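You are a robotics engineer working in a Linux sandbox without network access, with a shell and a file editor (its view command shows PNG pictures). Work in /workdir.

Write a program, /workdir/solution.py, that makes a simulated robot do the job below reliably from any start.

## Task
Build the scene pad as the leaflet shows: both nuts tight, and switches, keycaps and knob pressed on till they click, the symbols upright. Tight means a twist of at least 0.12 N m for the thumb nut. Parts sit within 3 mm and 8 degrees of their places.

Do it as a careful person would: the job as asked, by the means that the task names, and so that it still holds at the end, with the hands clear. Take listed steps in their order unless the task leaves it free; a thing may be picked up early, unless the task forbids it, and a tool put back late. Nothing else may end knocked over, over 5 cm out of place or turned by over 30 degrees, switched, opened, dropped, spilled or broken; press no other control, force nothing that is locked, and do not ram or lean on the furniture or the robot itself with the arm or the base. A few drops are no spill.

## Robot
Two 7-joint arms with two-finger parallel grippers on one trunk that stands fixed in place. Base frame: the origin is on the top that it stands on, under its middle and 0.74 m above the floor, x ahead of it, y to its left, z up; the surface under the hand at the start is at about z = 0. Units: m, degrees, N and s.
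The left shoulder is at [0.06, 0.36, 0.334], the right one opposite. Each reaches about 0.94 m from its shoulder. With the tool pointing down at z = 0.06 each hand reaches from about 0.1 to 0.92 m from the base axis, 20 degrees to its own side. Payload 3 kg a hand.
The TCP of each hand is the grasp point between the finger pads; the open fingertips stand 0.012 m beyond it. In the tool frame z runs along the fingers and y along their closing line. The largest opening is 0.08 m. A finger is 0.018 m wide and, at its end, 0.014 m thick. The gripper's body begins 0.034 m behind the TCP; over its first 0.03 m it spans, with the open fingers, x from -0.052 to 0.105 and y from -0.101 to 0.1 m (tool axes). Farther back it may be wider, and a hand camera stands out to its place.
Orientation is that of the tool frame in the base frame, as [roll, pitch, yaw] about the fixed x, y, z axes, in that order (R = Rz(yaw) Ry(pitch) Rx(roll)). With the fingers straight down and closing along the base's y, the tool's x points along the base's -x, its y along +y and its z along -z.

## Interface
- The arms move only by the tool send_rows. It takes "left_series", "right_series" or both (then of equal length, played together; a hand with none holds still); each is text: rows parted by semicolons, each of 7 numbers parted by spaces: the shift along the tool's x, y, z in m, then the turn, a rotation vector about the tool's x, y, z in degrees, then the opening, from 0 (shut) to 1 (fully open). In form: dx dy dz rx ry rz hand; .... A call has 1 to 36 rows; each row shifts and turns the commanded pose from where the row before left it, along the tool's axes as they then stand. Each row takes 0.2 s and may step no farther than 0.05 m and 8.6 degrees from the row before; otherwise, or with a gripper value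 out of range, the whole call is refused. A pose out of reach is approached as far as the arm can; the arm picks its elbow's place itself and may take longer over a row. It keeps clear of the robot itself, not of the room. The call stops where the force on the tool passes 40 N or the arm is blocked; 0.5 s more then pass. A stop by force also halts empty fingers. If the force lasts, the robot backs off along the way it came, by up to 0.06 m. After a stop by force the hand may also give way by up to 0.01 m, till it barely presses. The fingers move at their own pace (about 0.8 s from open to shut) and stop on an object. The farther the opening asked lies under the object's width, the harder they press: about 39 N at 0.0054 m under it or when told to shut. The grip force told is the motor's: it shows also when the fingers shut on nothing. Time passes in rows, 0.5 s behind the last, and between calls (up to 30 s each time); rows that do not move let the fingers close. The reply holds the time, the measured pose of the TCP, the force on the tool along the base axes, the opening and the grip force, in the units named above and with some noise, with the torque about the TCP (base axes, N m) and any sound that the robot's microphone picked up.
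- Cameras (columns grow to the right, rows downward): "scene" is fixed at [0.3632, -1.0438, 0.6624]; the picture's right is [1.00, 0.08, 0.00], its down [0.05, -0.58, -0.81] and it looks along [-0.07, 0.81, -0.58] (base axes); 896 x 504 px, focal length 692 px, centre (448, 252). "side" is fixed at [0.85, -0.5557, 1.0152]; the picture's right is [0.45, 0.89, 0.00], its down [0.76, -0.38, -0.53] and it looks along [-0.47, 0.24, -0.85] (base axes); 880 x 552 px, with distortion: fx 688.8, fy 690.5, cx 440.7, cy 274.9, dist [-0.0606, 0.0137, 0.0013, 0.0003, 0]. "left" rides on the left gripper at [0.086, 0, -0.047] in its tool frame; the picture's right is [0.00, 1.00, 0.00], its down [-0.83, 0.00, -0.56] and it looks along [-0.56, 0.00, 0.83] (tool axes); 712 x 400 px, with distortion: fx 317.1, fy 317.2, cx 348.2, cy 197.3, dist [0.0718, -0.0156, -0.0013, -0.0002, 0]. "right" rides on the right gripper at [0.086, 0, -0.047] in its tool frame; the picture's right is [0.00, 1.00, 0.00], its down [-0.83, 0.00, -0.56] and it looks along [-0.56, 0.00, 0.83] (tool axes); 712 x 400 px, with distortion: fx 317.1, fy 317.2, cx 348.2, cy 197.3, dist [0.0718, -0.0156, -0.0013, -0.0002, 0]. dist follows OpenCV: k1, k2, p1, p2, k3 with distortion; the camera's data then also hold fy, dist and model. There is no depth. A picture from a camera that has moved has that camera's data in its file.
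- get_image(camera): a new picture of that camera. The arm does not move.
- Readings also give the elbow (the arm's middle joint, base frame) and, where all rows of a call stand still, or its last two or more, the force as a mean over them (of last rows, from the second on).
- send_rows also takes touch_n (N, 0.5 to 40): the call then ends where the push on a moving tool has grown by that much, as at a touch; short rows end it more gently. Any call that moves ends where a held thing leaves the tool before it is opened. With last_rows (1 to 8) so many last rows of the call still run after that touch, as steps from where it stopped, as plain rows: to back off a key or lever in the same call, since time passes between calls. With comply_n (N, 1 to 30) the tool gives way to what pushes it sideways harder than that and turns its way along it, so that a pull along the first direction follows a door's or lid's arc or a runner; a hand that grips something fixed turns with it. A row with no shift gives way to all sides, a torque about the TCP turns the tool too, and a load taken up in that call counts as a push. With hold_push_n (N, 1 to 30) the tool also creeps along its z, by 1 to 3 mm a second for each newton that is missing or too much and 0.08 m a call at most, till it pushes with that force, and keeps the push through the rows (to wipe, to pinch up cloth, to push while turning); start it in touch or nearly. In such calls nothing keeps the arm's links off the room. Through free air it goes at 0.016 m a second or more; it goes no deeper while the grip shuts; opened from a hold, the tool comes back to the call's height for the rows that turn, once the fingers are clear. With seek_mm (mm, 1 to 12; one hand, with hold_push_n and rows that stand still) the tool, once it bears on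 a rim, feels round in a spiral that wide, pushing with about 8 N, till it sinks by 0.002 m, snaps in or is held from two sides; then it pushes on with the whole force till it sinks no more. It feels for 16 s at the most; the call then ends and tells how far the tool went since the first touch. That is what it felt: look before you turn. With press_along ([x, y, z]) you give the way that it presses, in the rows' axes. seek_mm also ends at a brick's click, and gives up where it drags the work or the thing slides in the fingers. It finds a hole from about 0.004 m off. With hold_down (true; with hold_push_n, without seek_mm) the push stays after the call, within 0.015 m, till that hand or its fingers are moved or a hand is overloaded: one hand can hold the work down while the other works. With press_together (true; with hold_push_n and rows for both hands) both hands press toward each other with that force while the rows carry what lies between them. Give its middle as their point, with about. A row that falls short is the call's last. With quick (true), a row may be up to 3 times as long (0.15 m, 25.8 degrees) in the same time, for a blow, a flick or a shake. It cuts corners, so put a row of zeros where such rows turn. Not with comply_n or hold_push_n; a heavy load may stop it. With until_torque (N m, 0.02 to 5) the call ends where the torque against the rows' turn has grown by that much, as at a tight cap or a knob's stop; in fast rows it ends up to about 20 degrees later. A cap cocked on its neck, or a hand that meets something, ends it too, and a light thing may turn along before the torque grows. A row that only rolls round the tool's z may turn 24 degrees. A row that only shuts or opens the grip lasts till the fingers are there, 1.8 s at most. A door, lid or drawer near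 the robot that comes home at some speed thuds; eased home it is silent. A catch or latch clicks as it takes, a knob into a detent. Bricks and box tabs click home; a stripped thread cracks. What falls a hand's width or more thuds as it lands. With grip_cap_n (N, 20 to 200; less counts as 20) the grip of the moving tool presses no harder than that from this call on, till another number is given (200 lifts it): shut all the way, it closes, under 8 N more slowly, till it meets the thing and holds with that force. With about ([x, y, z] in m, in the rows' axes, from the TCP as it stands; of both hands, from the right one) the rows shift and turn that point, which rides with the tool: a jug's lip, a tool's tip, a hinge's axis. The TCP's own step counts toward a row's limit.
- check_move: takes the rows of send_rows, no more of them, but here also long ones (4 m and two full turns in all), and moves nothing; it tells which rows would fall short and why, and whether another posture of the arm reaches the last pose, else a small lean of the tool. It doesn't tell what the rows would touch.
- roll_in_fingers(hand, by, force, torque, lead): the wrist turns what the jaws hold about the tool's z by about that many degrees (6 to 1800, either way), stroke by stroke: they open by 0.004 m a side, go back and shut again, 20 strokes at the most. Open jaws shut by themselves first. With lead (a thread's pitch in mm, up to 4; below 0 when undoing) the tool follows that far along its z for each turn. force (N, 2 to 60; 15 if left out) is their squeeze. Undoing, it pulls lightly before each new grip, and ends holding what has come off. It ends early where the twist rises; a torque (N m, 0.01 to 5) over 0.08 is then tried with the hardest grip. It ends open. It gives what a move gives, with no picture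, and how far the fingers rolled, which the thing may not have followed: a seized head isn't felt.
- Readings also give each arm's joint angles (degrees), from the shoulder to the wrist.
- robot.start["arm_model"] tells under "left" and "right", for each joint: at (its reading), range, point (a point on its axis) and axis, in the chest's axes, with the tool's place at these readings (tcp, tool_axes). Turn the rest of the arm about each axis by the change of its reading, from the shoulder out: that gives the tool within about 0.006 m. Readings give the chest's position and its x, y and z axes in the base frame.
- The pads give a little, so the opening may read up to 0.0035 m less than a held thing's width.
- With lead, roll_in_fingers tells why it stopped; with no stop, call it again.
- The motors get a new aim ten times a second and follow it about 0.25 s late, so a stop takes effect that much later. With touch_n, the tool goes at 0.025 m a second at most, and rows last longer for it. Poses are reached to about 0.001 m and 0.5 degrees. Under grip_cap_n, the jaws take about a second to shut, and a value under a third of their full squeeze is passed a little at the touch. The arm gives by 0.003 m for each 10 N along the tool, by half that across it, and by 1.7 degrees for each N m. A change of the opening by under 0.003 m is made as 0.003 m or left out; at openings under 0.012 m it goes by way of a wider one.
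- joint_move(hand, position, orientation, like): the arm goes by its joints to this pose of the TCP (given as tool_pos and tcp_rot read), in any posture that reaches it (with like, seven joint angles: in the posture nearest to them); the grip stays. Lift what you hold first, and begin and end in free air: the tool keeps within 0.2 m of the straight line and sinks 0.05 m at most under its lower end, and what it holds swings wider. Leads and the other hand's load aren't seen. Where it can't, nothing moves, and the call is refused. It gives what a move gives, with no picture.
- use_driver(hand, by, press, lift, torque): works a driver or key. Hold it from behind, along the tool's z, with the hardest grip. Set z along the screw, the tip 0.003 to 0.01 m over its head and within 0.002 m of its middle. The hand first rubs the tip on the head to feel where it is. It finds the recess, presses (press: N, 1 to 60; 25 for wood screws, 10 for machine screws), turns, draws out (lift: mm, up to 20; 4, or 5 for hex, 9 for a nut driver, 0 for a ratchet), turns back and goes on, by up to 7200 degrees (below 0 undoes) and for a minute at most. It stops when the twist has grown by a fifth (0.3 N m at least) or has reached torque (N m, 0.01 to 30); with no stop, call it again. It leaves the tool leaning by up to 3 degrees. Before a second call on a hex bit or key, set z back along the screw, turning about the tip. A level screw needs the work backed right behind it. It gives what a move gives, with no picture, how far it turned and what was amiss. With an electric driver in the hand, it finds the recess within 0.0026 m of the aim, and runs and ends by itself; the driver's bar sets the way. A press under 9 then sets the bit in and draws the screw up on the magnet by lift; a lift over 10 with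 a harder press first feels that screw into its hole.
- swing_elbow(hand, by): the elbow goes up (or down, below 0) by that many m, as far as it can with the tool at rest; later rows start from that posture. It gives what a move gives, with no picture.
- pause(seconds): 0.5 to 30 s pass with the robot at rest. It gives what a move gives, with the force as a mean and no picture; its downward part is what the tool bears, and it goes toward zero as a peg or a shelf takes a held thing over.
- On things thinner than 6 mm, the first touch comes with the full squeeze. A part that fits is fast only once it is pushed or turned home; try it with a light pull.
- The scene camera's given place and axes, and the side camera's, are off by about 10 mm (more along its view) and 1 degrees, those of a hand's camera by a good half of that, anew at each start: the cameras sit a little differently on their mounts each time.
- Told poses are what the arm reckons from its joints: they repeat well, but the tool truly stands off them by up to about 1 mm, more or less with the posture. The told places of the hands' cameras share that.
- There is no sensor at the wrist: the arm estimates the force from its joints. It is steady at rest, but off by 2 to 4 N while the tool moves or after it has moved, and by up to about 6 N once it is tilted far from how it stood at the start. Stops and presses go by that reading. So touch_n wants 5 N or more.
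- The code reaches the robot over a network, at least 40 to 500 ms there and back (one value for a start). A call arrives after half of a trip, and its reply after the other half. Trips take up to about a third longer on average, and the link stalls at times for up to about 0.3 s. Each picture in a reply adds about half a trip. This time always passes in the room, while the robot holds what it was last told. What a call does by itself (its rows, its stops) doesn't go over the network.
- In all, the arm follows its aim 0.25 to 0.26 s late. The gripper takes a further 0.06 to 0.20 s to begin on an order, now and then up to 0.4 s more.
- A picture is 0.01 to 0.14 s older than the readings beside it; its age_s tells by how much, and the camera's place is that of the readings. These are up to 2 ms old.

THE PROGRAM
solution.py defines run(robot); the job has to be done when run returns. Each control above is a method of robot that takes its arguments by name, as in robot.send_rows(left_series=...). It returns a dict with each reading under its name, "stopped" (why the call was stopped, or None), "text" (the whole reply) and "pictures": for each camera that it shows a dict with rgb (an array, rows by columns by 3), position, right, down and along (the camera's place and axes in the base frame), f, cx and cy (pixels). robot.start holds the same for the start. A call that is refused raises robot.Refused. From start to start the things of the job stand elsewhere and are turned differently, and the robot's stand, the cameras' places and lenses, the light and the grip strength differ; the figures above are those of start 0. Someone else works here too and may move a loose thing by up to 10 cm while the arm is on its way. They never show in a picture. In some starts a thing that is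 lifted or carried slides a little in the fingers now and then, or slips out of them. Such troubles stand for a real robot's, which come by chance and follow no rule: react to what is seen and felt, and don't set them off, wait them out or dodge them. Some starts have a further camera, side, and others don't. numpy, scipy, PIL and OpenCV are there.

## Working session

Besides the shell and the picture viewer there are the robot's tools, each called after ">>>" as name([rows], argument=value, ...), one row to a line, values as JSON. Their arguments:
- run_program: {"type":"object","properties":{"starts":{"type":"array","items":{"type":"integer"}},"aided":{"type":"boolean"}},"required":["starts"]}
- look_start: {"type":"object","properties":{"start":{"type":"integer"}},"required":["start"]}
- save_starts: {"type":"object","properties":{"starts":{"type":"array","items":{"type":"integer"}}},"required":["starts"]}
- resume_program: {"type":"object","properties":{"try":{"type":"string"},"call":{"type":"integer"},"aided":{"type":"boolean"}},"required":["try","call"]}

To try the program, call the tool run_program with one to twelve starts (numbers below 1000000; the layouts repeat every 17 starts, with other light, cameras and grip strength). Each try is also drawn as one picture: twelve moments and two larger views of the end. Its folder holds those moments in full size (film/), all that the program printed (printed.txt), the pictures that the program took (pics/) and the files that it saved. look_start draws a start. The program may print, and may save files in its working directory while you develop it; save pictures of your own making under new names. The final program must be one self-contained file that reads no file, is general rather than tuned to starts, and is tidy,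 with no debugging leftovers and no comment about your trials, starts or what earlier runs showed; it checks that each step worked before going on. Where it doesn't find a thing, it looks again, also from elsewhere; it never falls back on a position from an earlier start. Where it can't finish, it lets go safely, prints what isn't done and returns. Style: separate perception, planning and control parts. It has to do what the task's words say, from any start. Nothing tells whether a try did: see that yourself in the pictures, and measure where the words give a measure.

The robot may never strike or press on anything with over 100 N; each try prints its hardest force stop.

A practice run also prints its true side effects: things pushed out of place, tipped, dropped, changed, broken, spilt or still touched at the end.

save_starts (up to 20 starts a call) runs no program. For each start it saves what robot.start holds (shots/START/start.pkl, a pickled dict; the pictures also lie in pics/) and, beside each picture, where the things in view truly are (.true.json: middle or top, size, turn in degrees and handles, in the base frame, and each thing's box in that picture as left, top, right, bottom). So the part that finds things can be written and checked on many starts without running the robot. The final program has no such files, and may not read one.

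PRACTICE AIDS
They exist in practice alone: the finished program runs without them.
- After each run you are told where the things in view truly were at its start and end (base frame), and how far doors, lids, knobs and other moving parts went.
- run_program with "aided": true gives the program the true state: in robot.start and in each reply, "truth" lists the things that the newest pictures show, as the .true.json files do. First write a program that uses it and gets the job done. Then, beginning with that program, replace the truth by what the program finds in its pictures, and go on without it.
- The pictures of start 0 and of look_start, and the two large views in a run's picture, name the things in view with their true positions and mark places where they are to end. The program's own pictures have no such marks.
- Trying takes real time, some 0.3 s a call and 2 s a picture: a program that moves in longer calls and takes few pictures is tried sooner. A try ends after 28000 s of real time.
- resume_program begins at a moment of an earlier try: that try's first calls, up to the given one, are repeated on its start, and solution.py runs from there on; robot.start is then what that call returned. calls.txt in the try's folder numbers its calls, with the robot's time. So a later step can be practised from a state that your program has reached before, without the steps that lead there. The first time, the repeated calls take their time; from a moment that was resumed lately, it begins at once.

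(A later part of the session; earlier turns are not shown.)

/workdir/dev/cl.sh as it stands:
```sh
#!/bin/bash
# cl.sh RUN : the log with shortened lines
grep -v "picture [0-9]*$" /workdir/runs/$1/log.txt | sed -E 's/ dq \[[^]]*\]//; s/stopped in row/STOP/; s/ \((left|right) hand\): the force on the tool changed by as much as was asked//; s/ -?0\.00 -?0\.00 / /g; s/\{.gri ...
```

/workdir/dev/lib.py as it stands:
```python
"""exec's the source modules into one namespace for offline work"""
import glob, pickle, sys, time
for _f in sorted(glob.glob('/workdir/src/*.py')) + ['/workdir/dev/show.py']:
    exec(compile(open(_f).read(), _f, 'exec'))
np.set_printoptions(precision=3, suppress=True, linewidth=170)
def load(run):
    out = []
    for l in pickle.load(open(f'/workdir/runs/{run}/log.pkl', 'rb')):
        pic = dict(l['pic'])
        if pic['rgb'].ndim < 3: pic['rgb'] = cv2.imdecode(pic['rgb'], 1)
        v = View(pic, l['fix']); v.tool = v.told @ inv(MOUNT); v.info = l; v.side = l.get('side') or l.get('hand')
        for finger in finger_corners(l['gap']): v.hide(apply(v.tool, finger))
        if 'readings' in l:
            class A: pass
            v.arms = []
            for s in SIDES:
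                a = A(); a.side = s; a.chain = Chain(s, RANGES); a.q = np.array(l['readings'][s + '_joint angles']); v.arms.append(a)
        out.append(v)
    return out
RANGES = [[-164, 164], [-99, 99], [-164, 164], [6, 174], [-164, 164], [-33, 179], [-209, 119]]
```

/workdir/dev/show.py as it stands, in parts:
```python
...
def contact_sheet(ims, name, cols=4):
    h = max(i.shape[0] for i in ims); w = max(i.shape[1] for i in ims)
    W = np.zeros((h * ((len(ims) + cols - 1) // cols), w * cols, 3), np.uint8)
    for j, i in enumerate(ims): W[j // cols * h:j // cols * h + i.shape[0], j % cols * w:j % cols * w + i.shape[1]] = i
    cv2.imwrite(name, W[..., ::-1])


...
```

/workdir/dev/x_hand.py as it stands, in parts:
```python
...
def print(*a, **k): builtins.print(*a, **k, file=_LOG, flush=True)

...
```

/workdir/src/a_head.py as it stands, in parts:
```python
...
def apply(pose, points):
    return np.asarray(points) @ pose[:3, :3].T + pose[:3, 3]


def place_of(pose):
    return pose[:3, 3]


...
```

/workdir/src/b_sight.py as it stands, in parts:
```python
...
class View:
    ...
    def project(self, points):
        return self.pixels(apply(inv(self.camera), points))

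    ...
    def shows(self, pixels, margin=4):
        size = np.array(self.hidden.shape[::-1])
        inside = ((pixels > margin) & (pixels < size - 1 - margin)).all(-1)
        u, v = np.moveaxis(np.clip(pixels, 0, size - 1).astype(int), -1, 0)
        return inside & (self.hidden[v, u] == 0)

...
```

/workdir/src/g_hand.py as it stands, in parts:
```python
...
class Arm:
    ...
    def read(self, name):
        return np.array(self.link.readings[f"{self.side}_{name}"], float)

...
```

>>> run_program(starts=[0,2,4,8], aided=true)

```text
start 0: the program ran to its end; ended at 2444 s after 1243 calls; force stops 2, the hardest at 42 N; side effects: none; picture: runs/031_start0/film.png
truly, at the start (base frame, m): scene pad board middle [0.399, -0.084, 0.012], turned -39.0 degrees; switch plate middle [0.204, 0.007, 0.015], turned -23.0 degrees; thumb nut middle [0.428, -0.256, 0.006], turned 136.0 degrees; thumb nut middle [0.505, -0.188, 0.006], turned 92.0 degrees; key switch middle [0.317, -0.329, 0.008], turned -54.0 degrees; key switch middle [0.395, -0.42, 0.008], turned 49.0 degrees; key switch middle [0.464, -0.313, 0.008], turned 138.0 degrees; key switch middle [0.433, -0.211, 0.008], turned -68.0 degrees; key switch middle [0.258, -0.416, 0.008], turned 111.0 degrees; key switch middle [0.223, -0.282, 0.008], turned 42.0 degrees; record keycap middle [0.217, -0.465, 0.005], turned -7.0 degrees; play keycap middle [0.55, -0.365, 0.005], turned 21.0 degrees; pause keycap middle [0.492, -0.407, 0.005], turned -6.0 degrees; stop keycap middle [0.399, -0.285, 0.005], turned 77.0 degrees; plus keycap middle [0.347, -0.402, 0.005], turned 143.0 degrees; minus keycap middle [0.555, -0.211, 0.005], turned 10.0 degrees
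truly, at the end (base frame, m): scene pad board middle [0.3, -0.189, 0.024], turned -48.0 degrees; switch plate middle [0.301, -0.188, 0.018], turned -48.0 degrees; thumb nut middle [0.263, -0.128, 0.026], turned 31.0 degrees; thumb nut middle [0.356, -0.233, 0.026], turned -130.0 degrees; key switch middle [0.318, -0.181, 0.023], turned -48.0 degrees; key switch middle [0.292, -0.204, 0.023], turned 42.0 degrees; key switch middle [0.26, -0.168, 0.023], turned 132.0 degrees; key switch middle [0.302, -0.163, 0.023], turned -138.0 degrees; key switch middle [0.276, -0.186, 0.023], turned 42.0 degrees; key switch middle [0.286, -0.145, 0.023], turned -48.0 degrees; record keycap middle [0.286, -0.145, 0.032], turned -138.0 degrees; play keycap middle [0.302, -0.163, 0.032], turned -48.0 degrees; pause keycap middle [0.318, -0.181, 0.032], turned -49.0 degrees; stop keycap middle [0.26, -0.168, 0.032], turned -138.0 degrees; plus keycap middle [0.276, -0.186, 0.032], turned -138.0 degrees; minus keycap middle [0.292, -0.204, 0.034], turned -56.0 degrees
setback: the pad wasn't seen
setback: no knob was found
setback: no knob was found
setback: no knob was found
stopped: no knob was found

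start 2: the program ran to its end; ended at 1086 s after 528 calls; force stops 0; side effects: none; picture: runs/031_start2/film.png
truly, at the start (base frame, m): scene pad board middle [0.162, 0.097, 0.012], turned 126.0 degrees; switch plate middle [0.396, 0.053, 0.015], turned -97.0 degrees; thumb nut middle [0.361, -0.128, 0.006], turned 57.0 degrees; thumb nut middle [0.152, -0.181, 0.006], turned 160.0 degrees; key switch middle [0.055, -0.121, 0.008], turned 6.0 degrees; key switch middle [0.21, -0.261, 0.008], turned -79.0 degrees; key switch middle [0.423, -0.143, 0.008], turned -106.0 degrees; key switch middle [0.195, -0.162, 0.008], turned -18.0 degrees; key switch middle [0.266, -0.37, 0.008], turned -110.0 degrees; key switch middle [0.204, -0.198, 0.008], turned -80.0 degrees; record keycap middle [0.153, -0.262, 0.005], turned 172.0 degrees; play keycap middle [0.324, -0.429, 0.005], turned 5.0 degrees; pause keycap middle [0.101, -0.117, 0.005], turned -40.0 degrees; stop keycap middle [0.409, -0.196, 0.005], turned -161.0 degrees; plus keycap middle [0.225, -0.484, 0.005], turned -136.0 degrees; minus keycap middle [0.333, -0.319, 0.005], turned 127.0 degrees
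truly, at the end (base frame, m): scene pad board middle [0.275, -0.152, 0.024], turned -91.0 degrees; switch plate middle [0.276, -0.152, 0.018], turned -91.0 degrees; thumb nut middle [0.289, -0.082, 0.026], turned -72.0 degrees; thumb nut middle [0.368, -0.154, 0.009], turned 143.0 degrees; key switch middle [0.055, -0.121, 0.008], turned 6.0 degrees; key switch middle [0.21, -0.261, 0.008], turned -79.0 degrees; key switch middle [0.423, -0.143, 0.008], turned -106.0 degrees; key switch middle [0.195, -0.162, 0.008], turned -18.0 degrees; key switch middle [0.266, -0.37, 0.008], turned -110.0 degrees; key switch middle [0.204, -0.198, 0.008], turned -80.0 degrees; record keycap middle [0.153, -0.262, 0.005], turned 172.0 degrees; play keycap middle [0.324, -0.429, 0.005], turned 5.0 degrees; pause keycap middle [0.101, -0.117, 0.005], turned -40.0 degrees; stop keycap middle [0.409, -0.196, 0.005], turned -161.0 degrees; plus keycap middle [0.225, -0.484, 0.005], turned -136.0 degrees; minus keycap middle [0.333, -0.319, 0.005], turned 127.0 degrees
setback: the nut isn't where it was
setback: the nut slipped out of the fingers
setback: the nut doesn't sit well in the fingers
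setback: no nut was found
setback: no nut was found
stopped: no nut was found

start 4: the program ran to its end; ended at 1878 s after 1046 calls; force stops 3, the hardest at 44 N; side effects: pad key1 is still touched; picture: runs/031_start4/film.png
truly, at the start (base frame, m): scene pad board middle [0.292, 0.008, 0.022], turned -99.0 degrees; switch plate middle [0.382, -0.007, 0.015], turned -99.0 degrees; thumb nut middle [0.193, -0.426, 0.006], turned -6.0 degrees; thumb nut middle [0.431, -0.505, 0.006], turned 161.0 degrees; key switch middle [0.347, -0.313, 0.008], turned 127.0 degrees; key switch middle [0.32, -0.452, 0.008], turned 169.0 degrees; key switch middle [0.366, -0.275, 0.008], turned -6.0 degrees; key switch middle [0.292, -0.412, 0.008], turned 111.0 degrees; key switch middle [0.427, -0.449, 0.008], turned -61.0 degrees; key switch middle [0.122, -0.575, 0.008], turned -152.0 degrees; record keycap middle [0.239, -0.386, 0.005], turned -61.0 degrees; play keycap middle [0.377, -0.475, 0.005], turned -75.0 degrees; pause keycap middle [0.395, -0.167, 0.005], turned -96.0 degrees; stop keycap middle [0.369, -0.382, 0.005], turned -124.0 degrees; plus keycap middle [0.157, -0.202, 0.005], turned -101.0 degrees; minus keycap middle [0.293, -0.53, 0.005], turned 35.0 degrees
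truly, at the end (base frame, m): scene pad board middle [0.275, -0.243, 0.024], turned -90.0 degrees; switch plate middle [0.274, -0.244, 0.018], turned -90.0 degrees; thumb nut middle [0.286, -0.173, 0.026], turned 48.0 degrees; thumb nut middle [0.287, -0.313, 0.026], turned 155.0 degrees; key switch middle [0.292, -0.228, 0.026], turned 90.0 degrees; key switch middle [0.257, -0.202, 0.023], turned -180.0 degrees; key switch middle [0.292, -0.202, 0.023], turned -180.0 degrees; key switch middle [0.292, -0.25, 0.023], turned -180.0 degrees; key switch middle [0.257, -0.25, 0.023], turned -90.0 degrees; key switch middle [0.257, -0.226, 0.023], turned 0.0 degrees; record keycap middle [0.292, -0.202, 0.034], turned 99.0 degrees; play keycap middle [0.204, 0.206, 0.737], turned 133.0 degrees; pause keycap middle [0.395, -0.167, 0.005], turned -96.0 degrees; stop keycap middle [0.369, -0.382, 0.005], turned -124.0 degrees; plus keycap middle [0.157, -0.202, 0.005], turned -101.0 degrees; minus keycap middle [0.293, -0.53, 0.005], turned 35.0 degrees
setback: the fingers met something at the plate
setback: the fingers met something at the plate
setback: the nut doesn't sit well in the fingers
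setback: the switch isn't where it was
setback: the play cap didn't go in
setback: the play cap didn't go in
setback: the play cap didn't go in
stopped: the play cap didn't go in

start 8: the program ran to its end; ended at 674 s after 321 calls; force stops 0; side effects: none; picture: runs/031_start8/film.png
truly, at the start (base frame, m): scene pad board middle [0.202, 0.273, 0.012], turned -151.0 degrees; switch plate middle [0.5, 0.325, 0.015], turned -102.0 degrees; thumb nut middle [0.284, 0.318, 0.006], turned 59.0 degrees; thumb nut middle [0.178, 0.069, 0.006], turned -123.0 degrees; key switch middle [0.117, 0.013, 0.008], turned -58.0 degrees; key switch middle [0.12, 0.063, 0.008], turned 178.0 degrees; key switch middle [0.256, -0.072, 0.008], turned 169.0 degrees; key switch middle [0.357, 0.104, 0.008], turned 116.0 degrees; key switch middle [0.228, 0.03, 0.008], turned -44.0 degrees; key switch middle [0.072, 0.078, 0.008], turned 100.0 degrees; record keycap middle [0.44, 0.168, 0.005], turned 4.0 degrees; play keycap middle [-0.031, 0.104, 0.005], turned -67.0 degrees; pause keycap middle [0.129, -0.065, 0.005], turned -140.0 degrees; stop keycap middle [0.286, 0.041, 0.005], turned 87.0 degrees; plus keycap middle [0.469, 0.126, 0.005], turned -127.0 degrees; minus keycap middle [0.158, 0.129, 0.005], turned 101.0 degrees
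truly, at the end (base frame, m): scene pad board middle [0.301, 0.194, 0.024], turned -135.0 degrees; switch plate middle [0.5, 0.325, 0.015], turned -102.0 degrees; thumb nut middle [0.284, 0.318, 0.006], turned 59.0 degrees; thumb nut middle [0.178, 0.069, 0.006], turned -123.0 degrees; key switch middle [0.117, 0.013, 0.008], turned -58.0 degrees; key switch middle [0.12, 0.063, 0.008], turned 178.0 degrees; key switch middle [0.256, -0.072, 0.008], turned 169.0 degrees; key switch middle [0.357, 0.104, 0.008], turned 116.0 degrees; key switch middle [0.228, 0.03, 0.008], turned -44.0 degrees; key switch middle [0.072, 0.078, 0.008], turned 100.0 degrees; record keycap middle [0.44, 0.168, 0.005], turned 4.0 degrees; play keycap middle [-0.031, 0.104, 0.005], turned -67.0 degrees; pause keycap middle [0.129, -0.065, 0.005], turned -140.0 degrees; stop keycap middle [0.286, 0.041, 0.005], turned 87.0 degrees; plus keycap middle [0.469, 0.126, 0.005], turned -127.0 degrees; minus keycap middle [0.158, 0.129, 0.005], turned 101.0 degrees
setback: the board slipped out of the fingers
setback: no board was found
setback: no board was found
stopped: no board was found
```

```bash
cd /workdir; ls runs/031_start0/film | head -20; dev/cl.sh 031_start0 | awk '/mount \(knob/{c++} c==1' | grep -v "joint\|outlook" | cut -c1-150 | head -30
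```

```text
00_0s.png
01_53s.png
02_101s.png
03_160s.png
04_273s.png
05_526s.png
06_904s.png
07_1114s.png
08_1373s.png
09_1689s.png
10_2078s.png
11_2444s.png
> mount (knob) 
> find (knob) 
> examine (knob [265.26 -509.58 0.00 | 0.00]) 
 discover knob 170 [278.42 -498.19 0.02 | 9.99] 0.20/30 from [274.43 -496.12 0.00 | 0.00]
> examine (knob [274.43 -496.12 0.00 | 0.00]) 
 discover knob 171 [275.88 -493.88 -0.02 | 20.04] 0.23/30 from [275.93 -492.62 0.00 | 0.00]
< next_to_search [ 0.209 -0.052 -0. ] 0.0s
< next_to_search [ 0.464 -0.083 -0. ] 0.0s
< next_to_search [ 0.38 0.002 -0. ] 0.0s
< next_to_search [ 0.122 -0.306 -0. ] 0.0s
< next_to_search [ 0.066 -0.249 -0. ] 0.0s
< next_to_search [ 0.068 -0.022 -0. ] 0.0s
< next_to_search [ 0.093 -0.39 -0. ] 0.0s
< next_to_search [ 0.037 -0.333 -0. ] 0.0s
< next_to_search [-0.019 -0.276 -0. ] 0.0s
< next_to_search [ 0.431 -0.507 -0. ] 0.0s
< next_to_search [-0.017 -0.05 -0. ] 0.0s
< next_to_search [ 0.041 0.063 -0. ] 0.0s
< next_to_search [ 0.66 -0.227 -0. ] 0.0s
< next_to_search [ 0.325 0.173 -0. ] 0.0s
> examine (knob [173.86 63.42 0.00 | 0.00]) 
< next_to_search [ 0.288 -0.591 -0. ] 0.0s
< next_to_search [-0.044 0.035 -0. ] 0.0s
< next_to_search [-0.132 -0.218 -0. ] 0.0s
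< next_to_search [ 0.458 -0.592 -0. ] 0.0s
< next_to_search [-0.101 -0.021 -0. ] 0.0s
< next_to_search [ 0.686 -0.425 -0. ] 0.0s
< next_to_search [-0.159 -0.133 -0. ] 0.0s
< next_to_search [ 0.099 0.232 -0. ] 0.0s
< next_to_search [-0.1 0.093 -0. ] 0.0s
```

View /workdir/runs/031_start0/film.png

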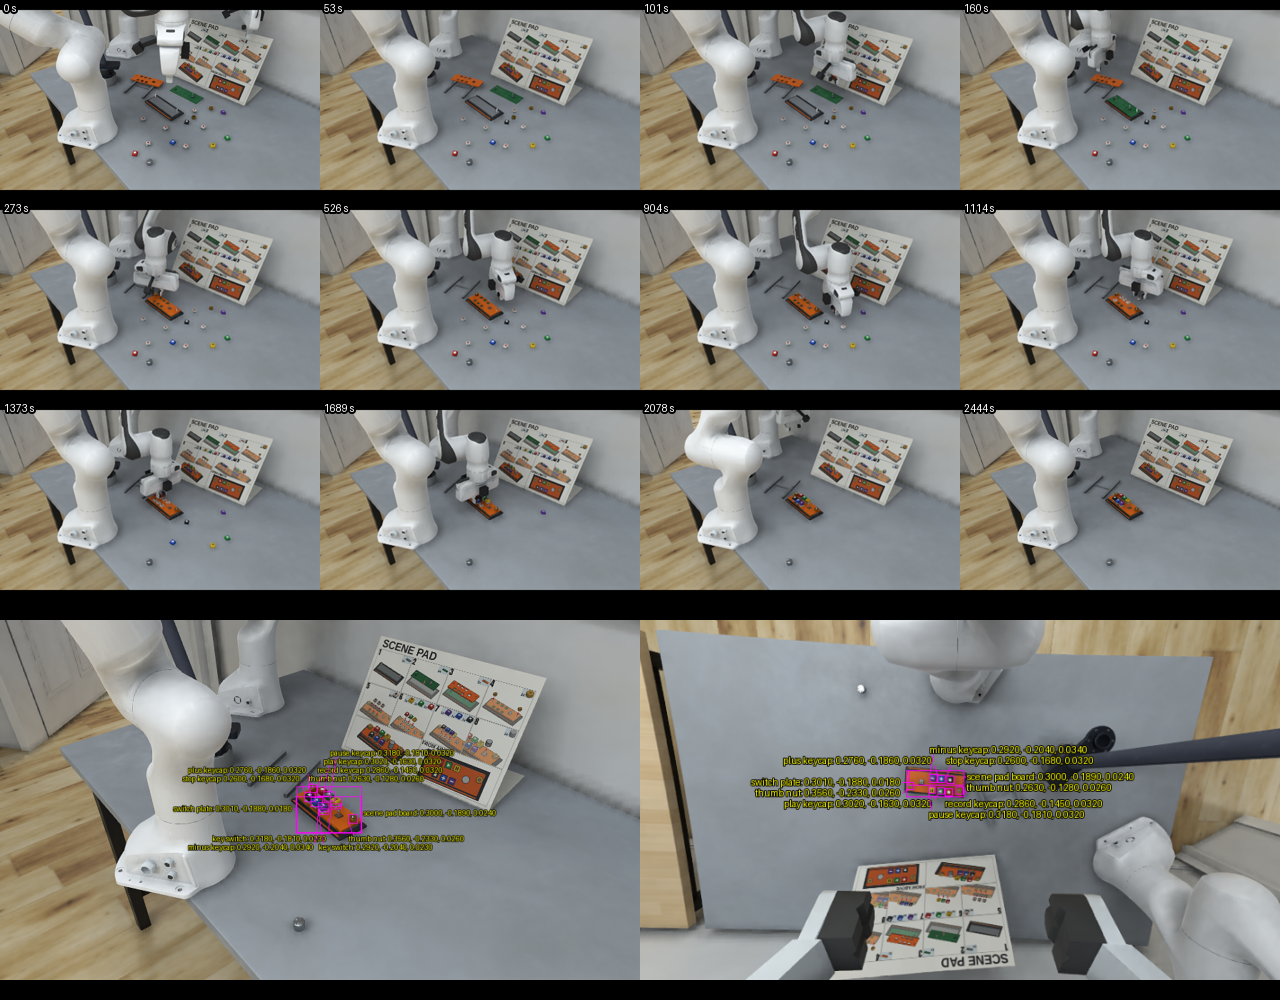

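```bash
cd /workdir; cat dev/t_fit.py; cat > tmp/a.py <<'E'
exec(open('/workdir/dev/lib.py').read())
ims=[]
def crop(v,p,h=45,s=4):
    u=np.round(v.project(np.array(p))).astype(int); im=cv2.copyMakeBorder(v.rgb.astype(np.uint8),h,h,h,h,0)[u[1]:u[1]+2*h,u[0]:u[0]+2*h]
    return cv2.resize(im,None,fx=s,fy=s,interpolation=cv2.INTER_CUBIC)
V=load('031_start0')
c=[]
for i,v in enumerate(V):
    p=np.array([0.2655,-0.509,0.008]); u=v.project(p); d=norm(place_of(v.camera)-p)
    if v.shows(u,30) and apply(inv(v.camera),p)[2]>0.03: c.append((d,i))
c.sort(); print([(round(d,2),i) for d,i in c[:14]])
for d,i in c[:9]+c[12:21:3]: ims.append(crop(V[i],[0.2655,-0.509,0.008],40,4))
contact_sheet(ims,'tmp/v.png',4)
E
python tmp/a.py
```

```text
exec(open('/workdir/dev/lib.py').read())
def refit(make, theta, items, steps=0.1, rounds=4, spreads=(1*MM,1*MM,0.5*MM,0.1,0.1,2)):
    """items: [view, pose, spreads]; joint least squares by alternation with pose elimination"""
    theta=np.array(theta,float)
    for reach in (3,2.5,2,1.5,1.5)[:rounds+1]:
        A=np.zeros((len(theta),)*2); b=np.zeros(len(theta)); sup=[]
        for it in items:
            v,pose=it[:2]; sp=np.array(it[2] if len(it)>2 else spreads)
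            s=settle(partial(make,theta),[v],pose,sp,(reach,reach)); sup.append(s.support); T=inv(v.camera)@s.pose; eye=place_of(inv(T))
            e=make(theta,eye); shown,px,n=in_picture(v,moved(T,e)); off,st=trace(v,px,n,e.hue[shown],reach); ok=st>FAINT
            J=[]
            for k in range(len(theta)):
                e2=make(theta+1e-4*np.eye(len(theta))[k],eye)
                J.append(((v.pixels(apply(T,e2.at[shown]))-px)*n).sum(1)/1e-4 if len(e2.at)==len(e.at) else 0*off)
            P=[((v.pixels(apply(T@twist(1e-4*sp*np.eye(6)[k]),e.at[shown]))-px)*n).sum(1)/1e-4 for k in range(6)]
            w=np.sqrt(4/(1+(off/(0.3*reach))**2))*ok
            J=np.array(J).T*w[:,None]; P=np.array(P).T*w[:,None]; r=off*w
            K=np.eye(len(r))-P@np.linalg.solve(P.T@P+np.eye(6),P.T)
            A+=J.T@K@J; b+=J.T@K@r; it[3:]=[s] if len(it)>2 else []
            if len(it)==2: it+= [sp,s]
        theta+=np.linalg.solve(A+np.eye(len(theta))*4,b)
        print(theta.round(2),'support %.2f'%np.mean(sup),np.round(sup,2))
    print('sd',np.sqrt(np.diag(np.linalg.inv(A+np.eye(len(theta))*0.01))).round(2))
    return theta
def show_items(shape,items,name='/workdir/tmp/a.png',cols=6,scale=3):
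    ims=[]
    for it in items:
        v,pose=it[0],it[-1].pose
        c=v.project(place_of(pose)+[0,0,0.008]).astype(int); r=44
        ims.append(overlay(v,pose,shape,scale,box=(max(c[0]-r,0),max(c[1]-r,0),c[0]+r,min(c[1]+r,400))))
    contact_sheet(ims,name,cols)
[(np.float64(0.13), 118), (np.float64(0.15), 232), (np.float64(0.15), 277), (np.float64(0.15), 170), (np.float64(0.15), 279), (np.float64(0.15), 234), (np.float64(0.16), 171), (np.float64(0.16), 189), (np.float64(0.16), 259), (np.float64(0.16), 214), (np.float64(0.18), 119), (np.float64(0.18), 98), (np.float64(0.22), 153), (np.float64(0.22), 96)]
```

View /workdir/tmp/v.png

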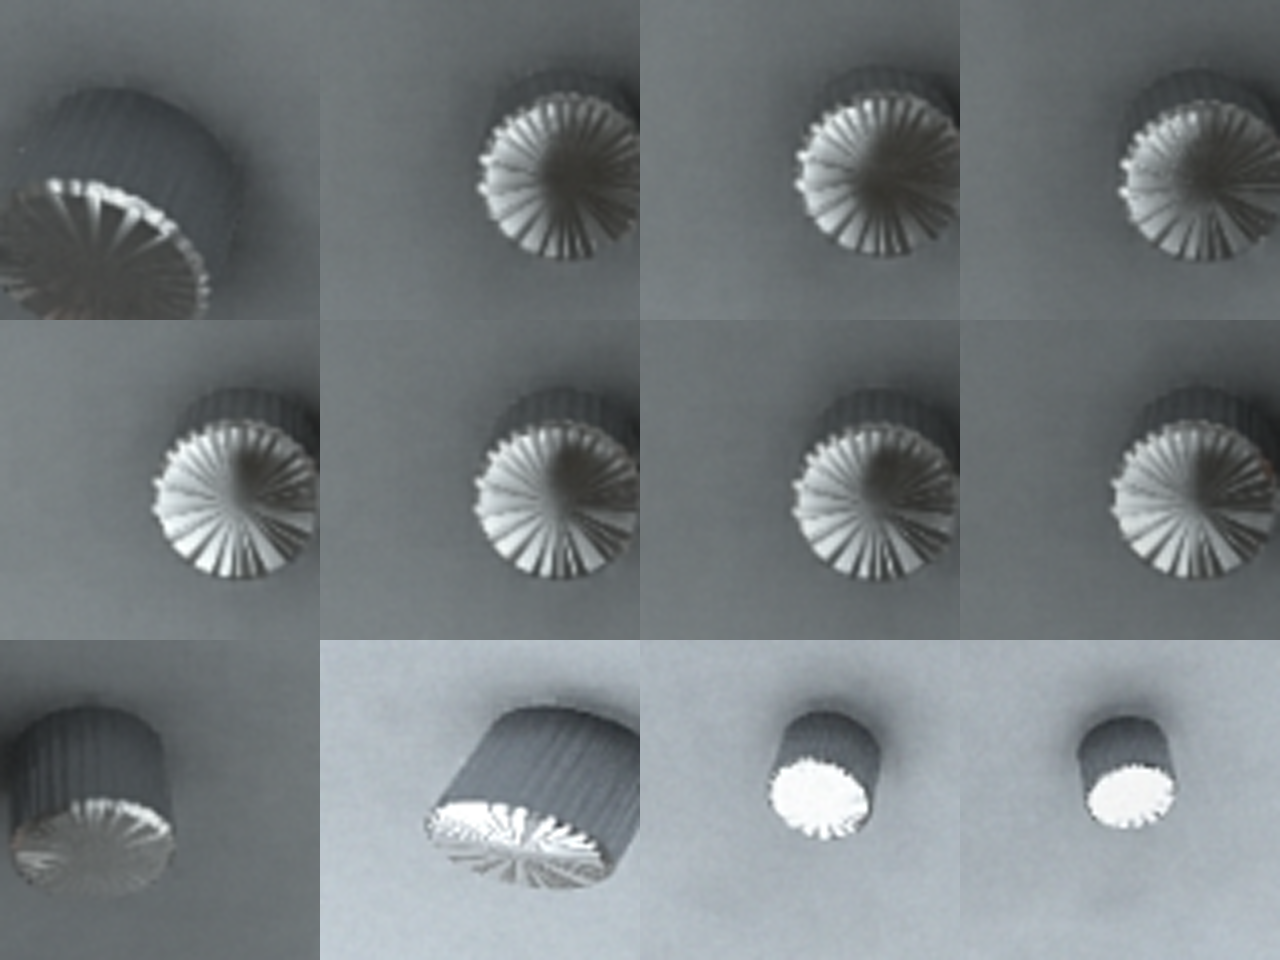

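```bash
cd /workdir; wc -l src/*.py dev/*.py; ls runs | tail -20; cat build.py
```

```text
   121 src/a_head.py
   225 src/b_sight.py
   153 src/c_shapes.py
   169 src/c_spot.py
   131 src/c_watch.py
   112 src/d_kin.py
   158 src/e_room.py
   186 src/f_grasp.py
   194 src/g_hand.py
   389 src/h_job.py
    46 dev/base0.py
    54 dev/cal1.py
    42 dev/cal2.py
    30 dev/cal3.py
    40 dev/cal4.py
   141 dev/core0.py
     8 dev/ed.py
    67 dev/geo.py
    27 dev/kin0.py
    20 dev/lib.py
    12 dev/mont.py
    40 dev/show.py
    29 dev/t_blob.py
    16 dev/t_cal.py
    31 dev/t_fit.py
    24 dev/t_kin.py
    17 dev/t_leaf.py
    21 dev/t_plan.py
    27 dev/t_probe.py
    27 dev/t_reach.py
    13 dev/t_room.py
    26 dev/t_spot.py
    28 dev/t_why.py
    11 dev/truth.py
     6 dev/v.py
    38 dev/x1.py
    18 dev/x10.py
    32 dev/x2.py
    14 dev/x3.py
    11 dev/x4.py
    22 dev/x5.py
    22 dev/x6.py
    20 dev/x7.py
    24 dev/x8.py
    52 dev/x9.py
   156 dev/x_hand.py
    88 dev/x_log.py
    17 dev/y1.py
    36 dev/y2.py
    29 dev/y3.py
    16 dev/y4.py
  3236 total
025_start3
025_start8
025_start9
026_start0
026_start9
027_start0
027_start9
028_start0
028_start2
028_start4
028_start8
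029_start0
029_start2
029_start4
029_start8
030_start4
031_start0
031_start2
031_start4
031_start8
import glob, sys
files = sorted(glob.glob('/workdir/src/*.py')) + ['/workdir/dev/' + a for a in sys.argv[1:]]
text = ''.join(open(f).read() for f in files)
compile(text, 'solution.py', 'exec')
open('/workdir/solution.py', 'w').write(text)
print(len(text.splitlines()), 'lines')
```

```bash
cd /workdir; cat src/h_job.py
```

```text
# ======================================================================================================
# The job
# ======================================================================================================

THREAD_PITCH = 0.8 * MM
NUDGES = np.array([(0, 0), (0, 0), (1, 0), (-1, 0), (0, 1), (0, -1), (2, 0), (-2, 0), (1, 1), (-1, -1), (1, -1), (-1, 1)]) * 0.5 * MM


class Job:
    def __init__(self, robot):
        self.link = Link(robot)
        self.arms = [Arm(self.link, side) for side in SIDES]            # the one at work comes first
        self.room = Room(list(self.arms))
        self.dice = np.random.default_rng(0)
        self.bench = self.planner = None
        self.setbacks = 0

    @property
    def arm(self):
        return self.arms[0]

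    # ---- getting about -------------------------------------------------------------------------------

    def lift_clear(self):
        clear = hovering(self.arm.kind, self.arm.aim)
        if clear[2, 3] > self.arm.aim[2, 3] + 5 * MM:
            self.arm.move(clear, 0.015)

    def park(self):
        self.lift_clear()
        self.arm.travel(self.room, PERCH, self.dice)

    def go(self, arm, q):
        if arm is not self.arm:
            self.park()
            self.arms.reverse()
        self.lift_clear()
        arm.travel(self.room, q, self.dice)

    def go_over(self, arm, kind, tool):
        self.room.clutter = None
        q, _ = self.room.posture(arm, hovering(kind, tool), tool, arm.load)
        if q is None:
            raise NoWay(f"the place of the {kind.name} is out of reach")
        self.go(arm, q)

    # ---- looking -------------------------------------------------------------------------------------

    def picture(self, arm):
        view = arm.look()
        view.hide_balls(self.room.in_the_way(arm, arm.q), 2 * MM)
        if self.bench:
            view.hide(leaflet_corners(self.bench.leaflet), 8)
        return view

    def look(self):
        view = self.picture(self.arm)
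        self.bench.note(view)
        return view

    def look_at(self, point, distance):
        outlook = self.planner.outlook(self.arms, point, distance)
        try:
            if outlook:
                self.go(*outlook)
                return self.look()
        except NoWay:
            return None

    def get_bearings(self):
        """Finds the leaflet and the base from high up."""
        for arm in self.arms:
            arm.rise(0.06)
        views = []
        for roll in (0, 50, -50, 0):
            for arm in sorted(self.arms, key=lambda arm: -arm.pose[0, 3]):
                arm.travel(self.room, PERCH + roll * np.eye(7)[6], self.dice)
            views += [self.picture(arm) for arm in self.arms]
            leaflet, base = find_leaflet_and_base(views)
            if leaflet is not None and base is not None:
                break
        else:
            raise Setback("the base or the leaflet wasn't found")
        for arm in self.arms:
            arm.travel(self.room, PERCH, self.dice)
        self.room.furnish(leaflet, base[:3, 1])
        self.bench = Bench(leaflet, base)
        self.planner = Planner(self.room, self.bench)
        for view in views:
            self.bench.note_sheets(view.without(leaflet_corners(leaflet)))

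    def calibrate(self, arm):
        """Learns from the bare base how the camera sits on the hand."""
        views = []
        for q in self.planner.calibration_postures(arm):
            self.go(arm, q)
            views.append(self.picture(arm))
            if len(views) == 1 and not self.bench.track_pad(views, wide=True):
                raise Setback("the base wasn't seen again")
        found = camera_fix_and_base(views, level(*place_of(self.bench.pad)[:2], 0, yaw_of(self.bench.pad)))
        if found is None:
            raise Setback(f"the views of the {arm.side} camera don't agree")
        arm.camera_fix, self.bench.pad = found
        with suppress(NoWay):
            self.feel_deck(arm)
        for view in views:
            view.fix = arm.camera_fix
            self.bench.note(view)

    def feel_deck(self, arm):
        """Touches the base, and so learns how high over the fingertips the camera is."""
        touching = self.planner.easiest(arm, [self.bench.pad @ level(0, 0, DECK_Z, yaw) @ TIPS_TO_TOOL for yaw in (0, 180)])
        self.go_over(arm, NUT, touching)
        arm.grip(0)
        arm.move(raised(touching, 8 * MM), 0.02)
        if arm.touch(touching[2, 3] - 5 * MM):
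            view = self.picture(arm)
            base = settle(base_edges, [view], self.bench.pad, (3 * MM, 3 * MM, 3 * MM, 0.2, 0.2, 1), (12, 8, 5, 3, 2, 1.5))
            error = (inv(base.pose) @ view.tool @ shift(z=FINGERTIP))[2, 3] - DECK_Z
            if base.support > 0.5 and abs(error) < 2.5 * MM:
                arm.camera_fix = inv(MOUNT) @ shift(z=-error) @ MOUNT @ arm.camera_fix
        self.lift_clear()
        arm.grip(0.04)

    def examine(self, kind, lead):
        """The pose of the part that was seen at the lead, from a close look, or None."""
        view = self.look_at(place_of(lead), 0.24 if kind.name in SHEET_COLOURS else 0.16)
        leads = [pose for pose in self.bench.leads(kind) if apart(pose, lead) < 0.03]
        if view and leads:
            sighting = discover(kind, view, min(leads, key=partial(apart, lead)))
            if sighting.support > 0.45:
                return sighting.pose

    def find(self, kind):
        """The pose of a loose part of this kind; searches the table outward from the pad if none is known."""
        for _ in range(2):
            doubted = []
            while True:
                leads = [lead for lead in self.bench.leads(kind) if all(apart(lead, other) > 0.015 for other in doubted)]
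                if leads:
                    part = self.examine(kind, leads[0])
                    if part is not None:
                        return part
                    doubted.append(leads[0])
                elif len(self.bench.unseen):
                    self.look_at(self.bench.next_to_search(), 0.32)
                else:
                    break
            self.bench.search_anew()
        raise Setback(f"no {kind.name} was found")

    def see_again(self, kind, part):
        sighting = locate(kind, self.look(), part)
        if sighting.support < 0.4:
            raise Setback(f"the {kind.name} isn't where it was")
        return sighting.pose

    def watch_hold(self, view):
        """Measures the held part in the fingers, where it may have slid down, and returns the view without it."""
        arm, held = self.arm, view.tool @ self.arm.held
        sheet = arm.kind.name in SHEET_COLOURS
        sighting = settle(arm.kind.edges, [view], held, (2 * MM, 2 * MM, MM, 2, 2, 2) if sheet else (MM, MM, 0.2 * MM, 0.2, 0.2, 1))
        if sighting.support < 0.55:
            spreads = (2 * MM, 2 * MM, 2 * MM, 4, 4, 4) if sheet else (0.4 * MM, 0.4 * MM, MM, 2, 2, 2)
            slid = [settle(arm.kind.edges, [view], raised(held, -depth * MM), spreads) for depth in range(0, 14, 2)]
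            sighting = max([sighting] + slid, key=lambda sighting: sighting.support)
        if sighting.support < 0.35:
            raise Setback(f"the {arm.kind.name} doesn't sit well in the fingers")
        arm.held = inv(view.tool) @ sighting.pose
        return view.without(box_corners(sighting.pose, arm.kind.size, MM))

    def watch_pad(self, earlier=()):
        view = self.picture(self.arm)
        if self.arm.kind:
            view = self.watch_hold(view)
        if not self.bench.track_pad([*earlier, view]) and not self.bench.track_pad([view], wide=True):
            raise Setback("the pad wasn't seen")
        return view

    # ---- taking and putting down ---------------------------------------------------------------------

    def take(self, kind, part, plan):
        arm, sheet = plan.arm, kind.name in SHEET_COLOURS
        self.go_over(arm, kind, part @ plan.grip)
        arm.grip(opening_for(kind, plan.grip))
        part = self.see_again(kind, part)
        arm.move(raised(part @ plan.grip, 0.026 if kind is BOARD else 0.018), 0.02)
        part = self.see_again(kind, part)
        tool = part @ plan.grip
        arm.steer(raised(tool, 0.016), 0.8 * MM)
        over_table = lowest_tip(plan.grip)
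        if sheet:
            if arm.touch(tool[2, 3]) and arm.pose[2, 3] > tool[2, 3] + 2 * MM:
                raise Setback(f"the fingers met something at the {kind.name}")
        else:
            arm.touch(tool[2, 3] - over_table - 3 * MM)
            error = arm.pose[2, 3] + over_table - tool[2, 3]
            if error > 3 * MM:
                raise Setback(f"the fingers met something at the {kind.name}")
            part = raised(part, error)
            arm.rise(over_table + 0.3 * MM)
        arm.grip(0)
        if not -5 * MM < arm.gap - kind.width < 0.4 * kind.size[0]:
            arm.grip(opening_for(kind, plan.grip))
            raise Setback(f"the fingers missed the {kind.name}")
        arm.kind, arm.held, arm.held_gap = kind, inv(arm.pose) @ part, arm.gap
        if not sheet:
            arm.held[1, 3] = 0.0
        self.bench.taken(kind, part)
        arm.rise(0.012, 4 * MM)
        self.lift_clear()
        if tilt_of(arm.pose) < 8:
            self.watch_hold(self.picture(arm))

    def release(self, kind, margin):
        self.arm.kind = None
        self.arm.grip(kind.width + margin)

    def set_down(self, goal):
        """Puts the held part on the table."""
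        arm, kind = self.arm, self.arm.kind
        tool = goal @ inv(arm.held)
        self.go_over(arm, kind, tool)
        arm.move(raised(tool, 0.025), 0.02)
        arm.touch(tool[2, 3] - 3 * MM)
        part = arm.pose @ arm.held
        self.release(kind, 0.012)
        self.bench.laid_down(kind, part)
        self.lift_clear()

    def put_aside(self):
        arm = self.arm
        self.lift_clear()
        plans = self.planner.aside(arm.kind, [Plan(0, arm, inv(arm.held), None)])
        if not plans:
            raise Setback(f"there is no room to put the {arm.kind.name} down")
        self.set_down(plans[0].goal)

    # ---- fitting -------------------------------------------------------------------------------------

    def insert(self, seat, goal):
        """Lowers the held part into its seat as far as it goes lightly."""
        arm, sheet = self.arm, seat.kind.name in SHEET_COLOURS

        def over_seat(height):
            return raised(self.bench.pad @ goal @ inv(arm.held), height)

        self.go_over(arm, seat.kind, over_seat(0))
        if sheet:                                           # step aside, since the sheet hides the pad
            arm.move(frame(-0.08 * self.bench.pad[:3, 1] * np.sign(self.bench.pad[:3, 1] @ arm.aim[:3, 0] + 0.5)) @ arm.aim, 0.02)
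        overview = self.watch_pad()
        arm.move(hovering(seat.kind, over_seat(0)), 0.02)
        arm.move(over_seat(seat.entry + 0.015), 0.02)
        arm.move(over_seat(seat.entry + 3 * MM), 4 * MM)
        drift = np.zeros(3)
        for nudge in NUDGES:
            for _ in range(2):
                self.watch_pad([overview] if sheet else [])
                target, before = frame(-drift) @ over_seat(seat.entry + 3 * MM) @ shift(*nudge), arm.aim
                arm.steer(target, lever=0.1 if sheet else 0.01)
                if norm(place_of(arm.aim) - place_of(before)) < 1.5 * MM:
                    break
            home, start = over_seat(0)[2, 3], arm.pose
            arm.touch(home - 1 * MM)
            if arm.pose[2, 3] - home < seat.entered:
                return
            drift = np.clip(tips_of(arm.pose) - tips_of(start), -0.5 * MM, 0.5 * MM) * [1, 1, 0]
            arm.rise(start[2, 3] - arm.pose[2, 3], 4 * MM)
        raise Setback(f"the {seat.label} didn't go in")

    def screw_tight(self):
        """Turns the nut between the fingers down its stud till it has resisted twice, and then a little more."""
        stops = 0
        for _ in range(9):
            reason = self.arm.screw(600, THREAD_PITCH, 0.2)
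            if reason and "twist" not in reason:
                raise Setback(f"the nut can't be turned: {reason}")
            stops += bool(reason)
            if stops == 2:
                self.arm.screw(90, THREAD_PITCH, 0.3)
                return
        raise Setback("the nut didn't get tight")

    def press_top(self, seat):
        """Presses a part that stands in its seat with the shut fingers, till it clicks."""
        arm = self.arm
        top = self.bench.pad @ seat.pose @ shift(z=seat.kind.size[2])
        top = top @ turn("z", round(yaw_of(inv(top) @ arm.pose @ DOWN) / 180) * 180) @ TIPS_TO_TOOL
        arm.rise(top[2, 3] + 0.012 - arm.pose[2, 3], 5 * MM)
        arm.grip(0)
        arm.steer(raised(top, 0.009), 0.6 * MM)
        arm.touch(top[2, 3] - MM)
        clicked, height = arm.press(37)
        return clicked, height - top[2, 3]

    def fasten(self, seat):
        """Makes the part, which the fingers hold in its seat, fast; the fingers let go of it in any case."""
        arm, kind = self.arm, seat.kind
        clicked = False
        try:
            if kind.name in SHEET_COLOURS:
                arm.press(9)
            elif kind is NUT:
                arm.kind = None
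                self.screw_tight()
            elif kind is not SWITCH:
                clicked = arm.press(37)[0]
        finally:
            self.release(kind, 0.012 if kind.name in SHEET_COLOURS else 5.5 * MM)
        if not clicked and kind.name not in ("board", "plate", "nut"):
            self.press_top(seat)

    def is_home(self, seat):
        self.lift_clear()
        self.arm.grip(0.06)
        view = self.picture(self.arm)
        self.bench.track_pad([view.without(box_corners(self.bench.pad @ seat.pose, seat.kind.size, MM))])
        sighting = settle(seat.edges, [view], self.bench.pad @ seat.pose, (0.2 * MM, 0.2 * MM, 2 * MM, 1, 1, 2))
        return True

    def fetch(self, seat):
        """Takes a part for the seat, by way of a free spot if it lies awkwardly. Returns its goal in the pad."""
        kind = seat.kind
        for detours_left in (2, 1, 0):
            part = self.find(kind)
            direct = self.planner.to_seat(self.arms, part, seat)
            cost = direct[0].cost if direct else np.inf
            detours = self.planner.out_of_corner(self.arms, kind, part) if cost > EASY and detours_left else []
            if detours and detours[0].cost < cost - 15:
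                plan = self.choose(detours)
                self.take(kind, part, plan)
                self.set_down(plan.goal)
            elif direct:
                plan = self.choose(direct)
                self.take(kind, part, plan)
                return plan.goal
            else:
                break
        raise Setback(f"the {kind.name} is out of reach")

    def choose(self, plans):
        """The easiest plan, or after setbacks one of the next."""
        fair = [plan for plan in plans if plan.cost < plans[0].cost + 40]
        return fair[self.setbacks % len(fair)]

    def mount(self, seat):
        try:
            goal = self.fetch(seat)
            self.insert(seat, goal)
        except Dropped:
            self.bench.dropped(seat.kind, place_of(self.arm.pose))
            raise
        self.fasten(seat)
        self.is_home(seat)
        self.bench.mounted.append(seat)

    def recover(self):
        if self.arm.kind:
            self.put_aside()
        self.lift_clear()

    def persist(self, action, *arguments, tries=3):
        for self.setbacks in range(tries):
            try:
                if self.setbacks:
                    self.recover()
                return action(*arguments)
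            except Setback as setback:
                print(f"setback: {setback}")
                last = setback
        raise last

    def build(self):
        self.get_bearings()
        for arm in list(self.arms):
            self.persist(self.calibrate, arm)
        for seat in SEATS:
            self.persist(self.mount, seat)


def run(robot):
    job = Job(robot)
    try:
        job.build()
    except Setback as setback:
        print(f"stopped: {setback}")
    job.park()
```

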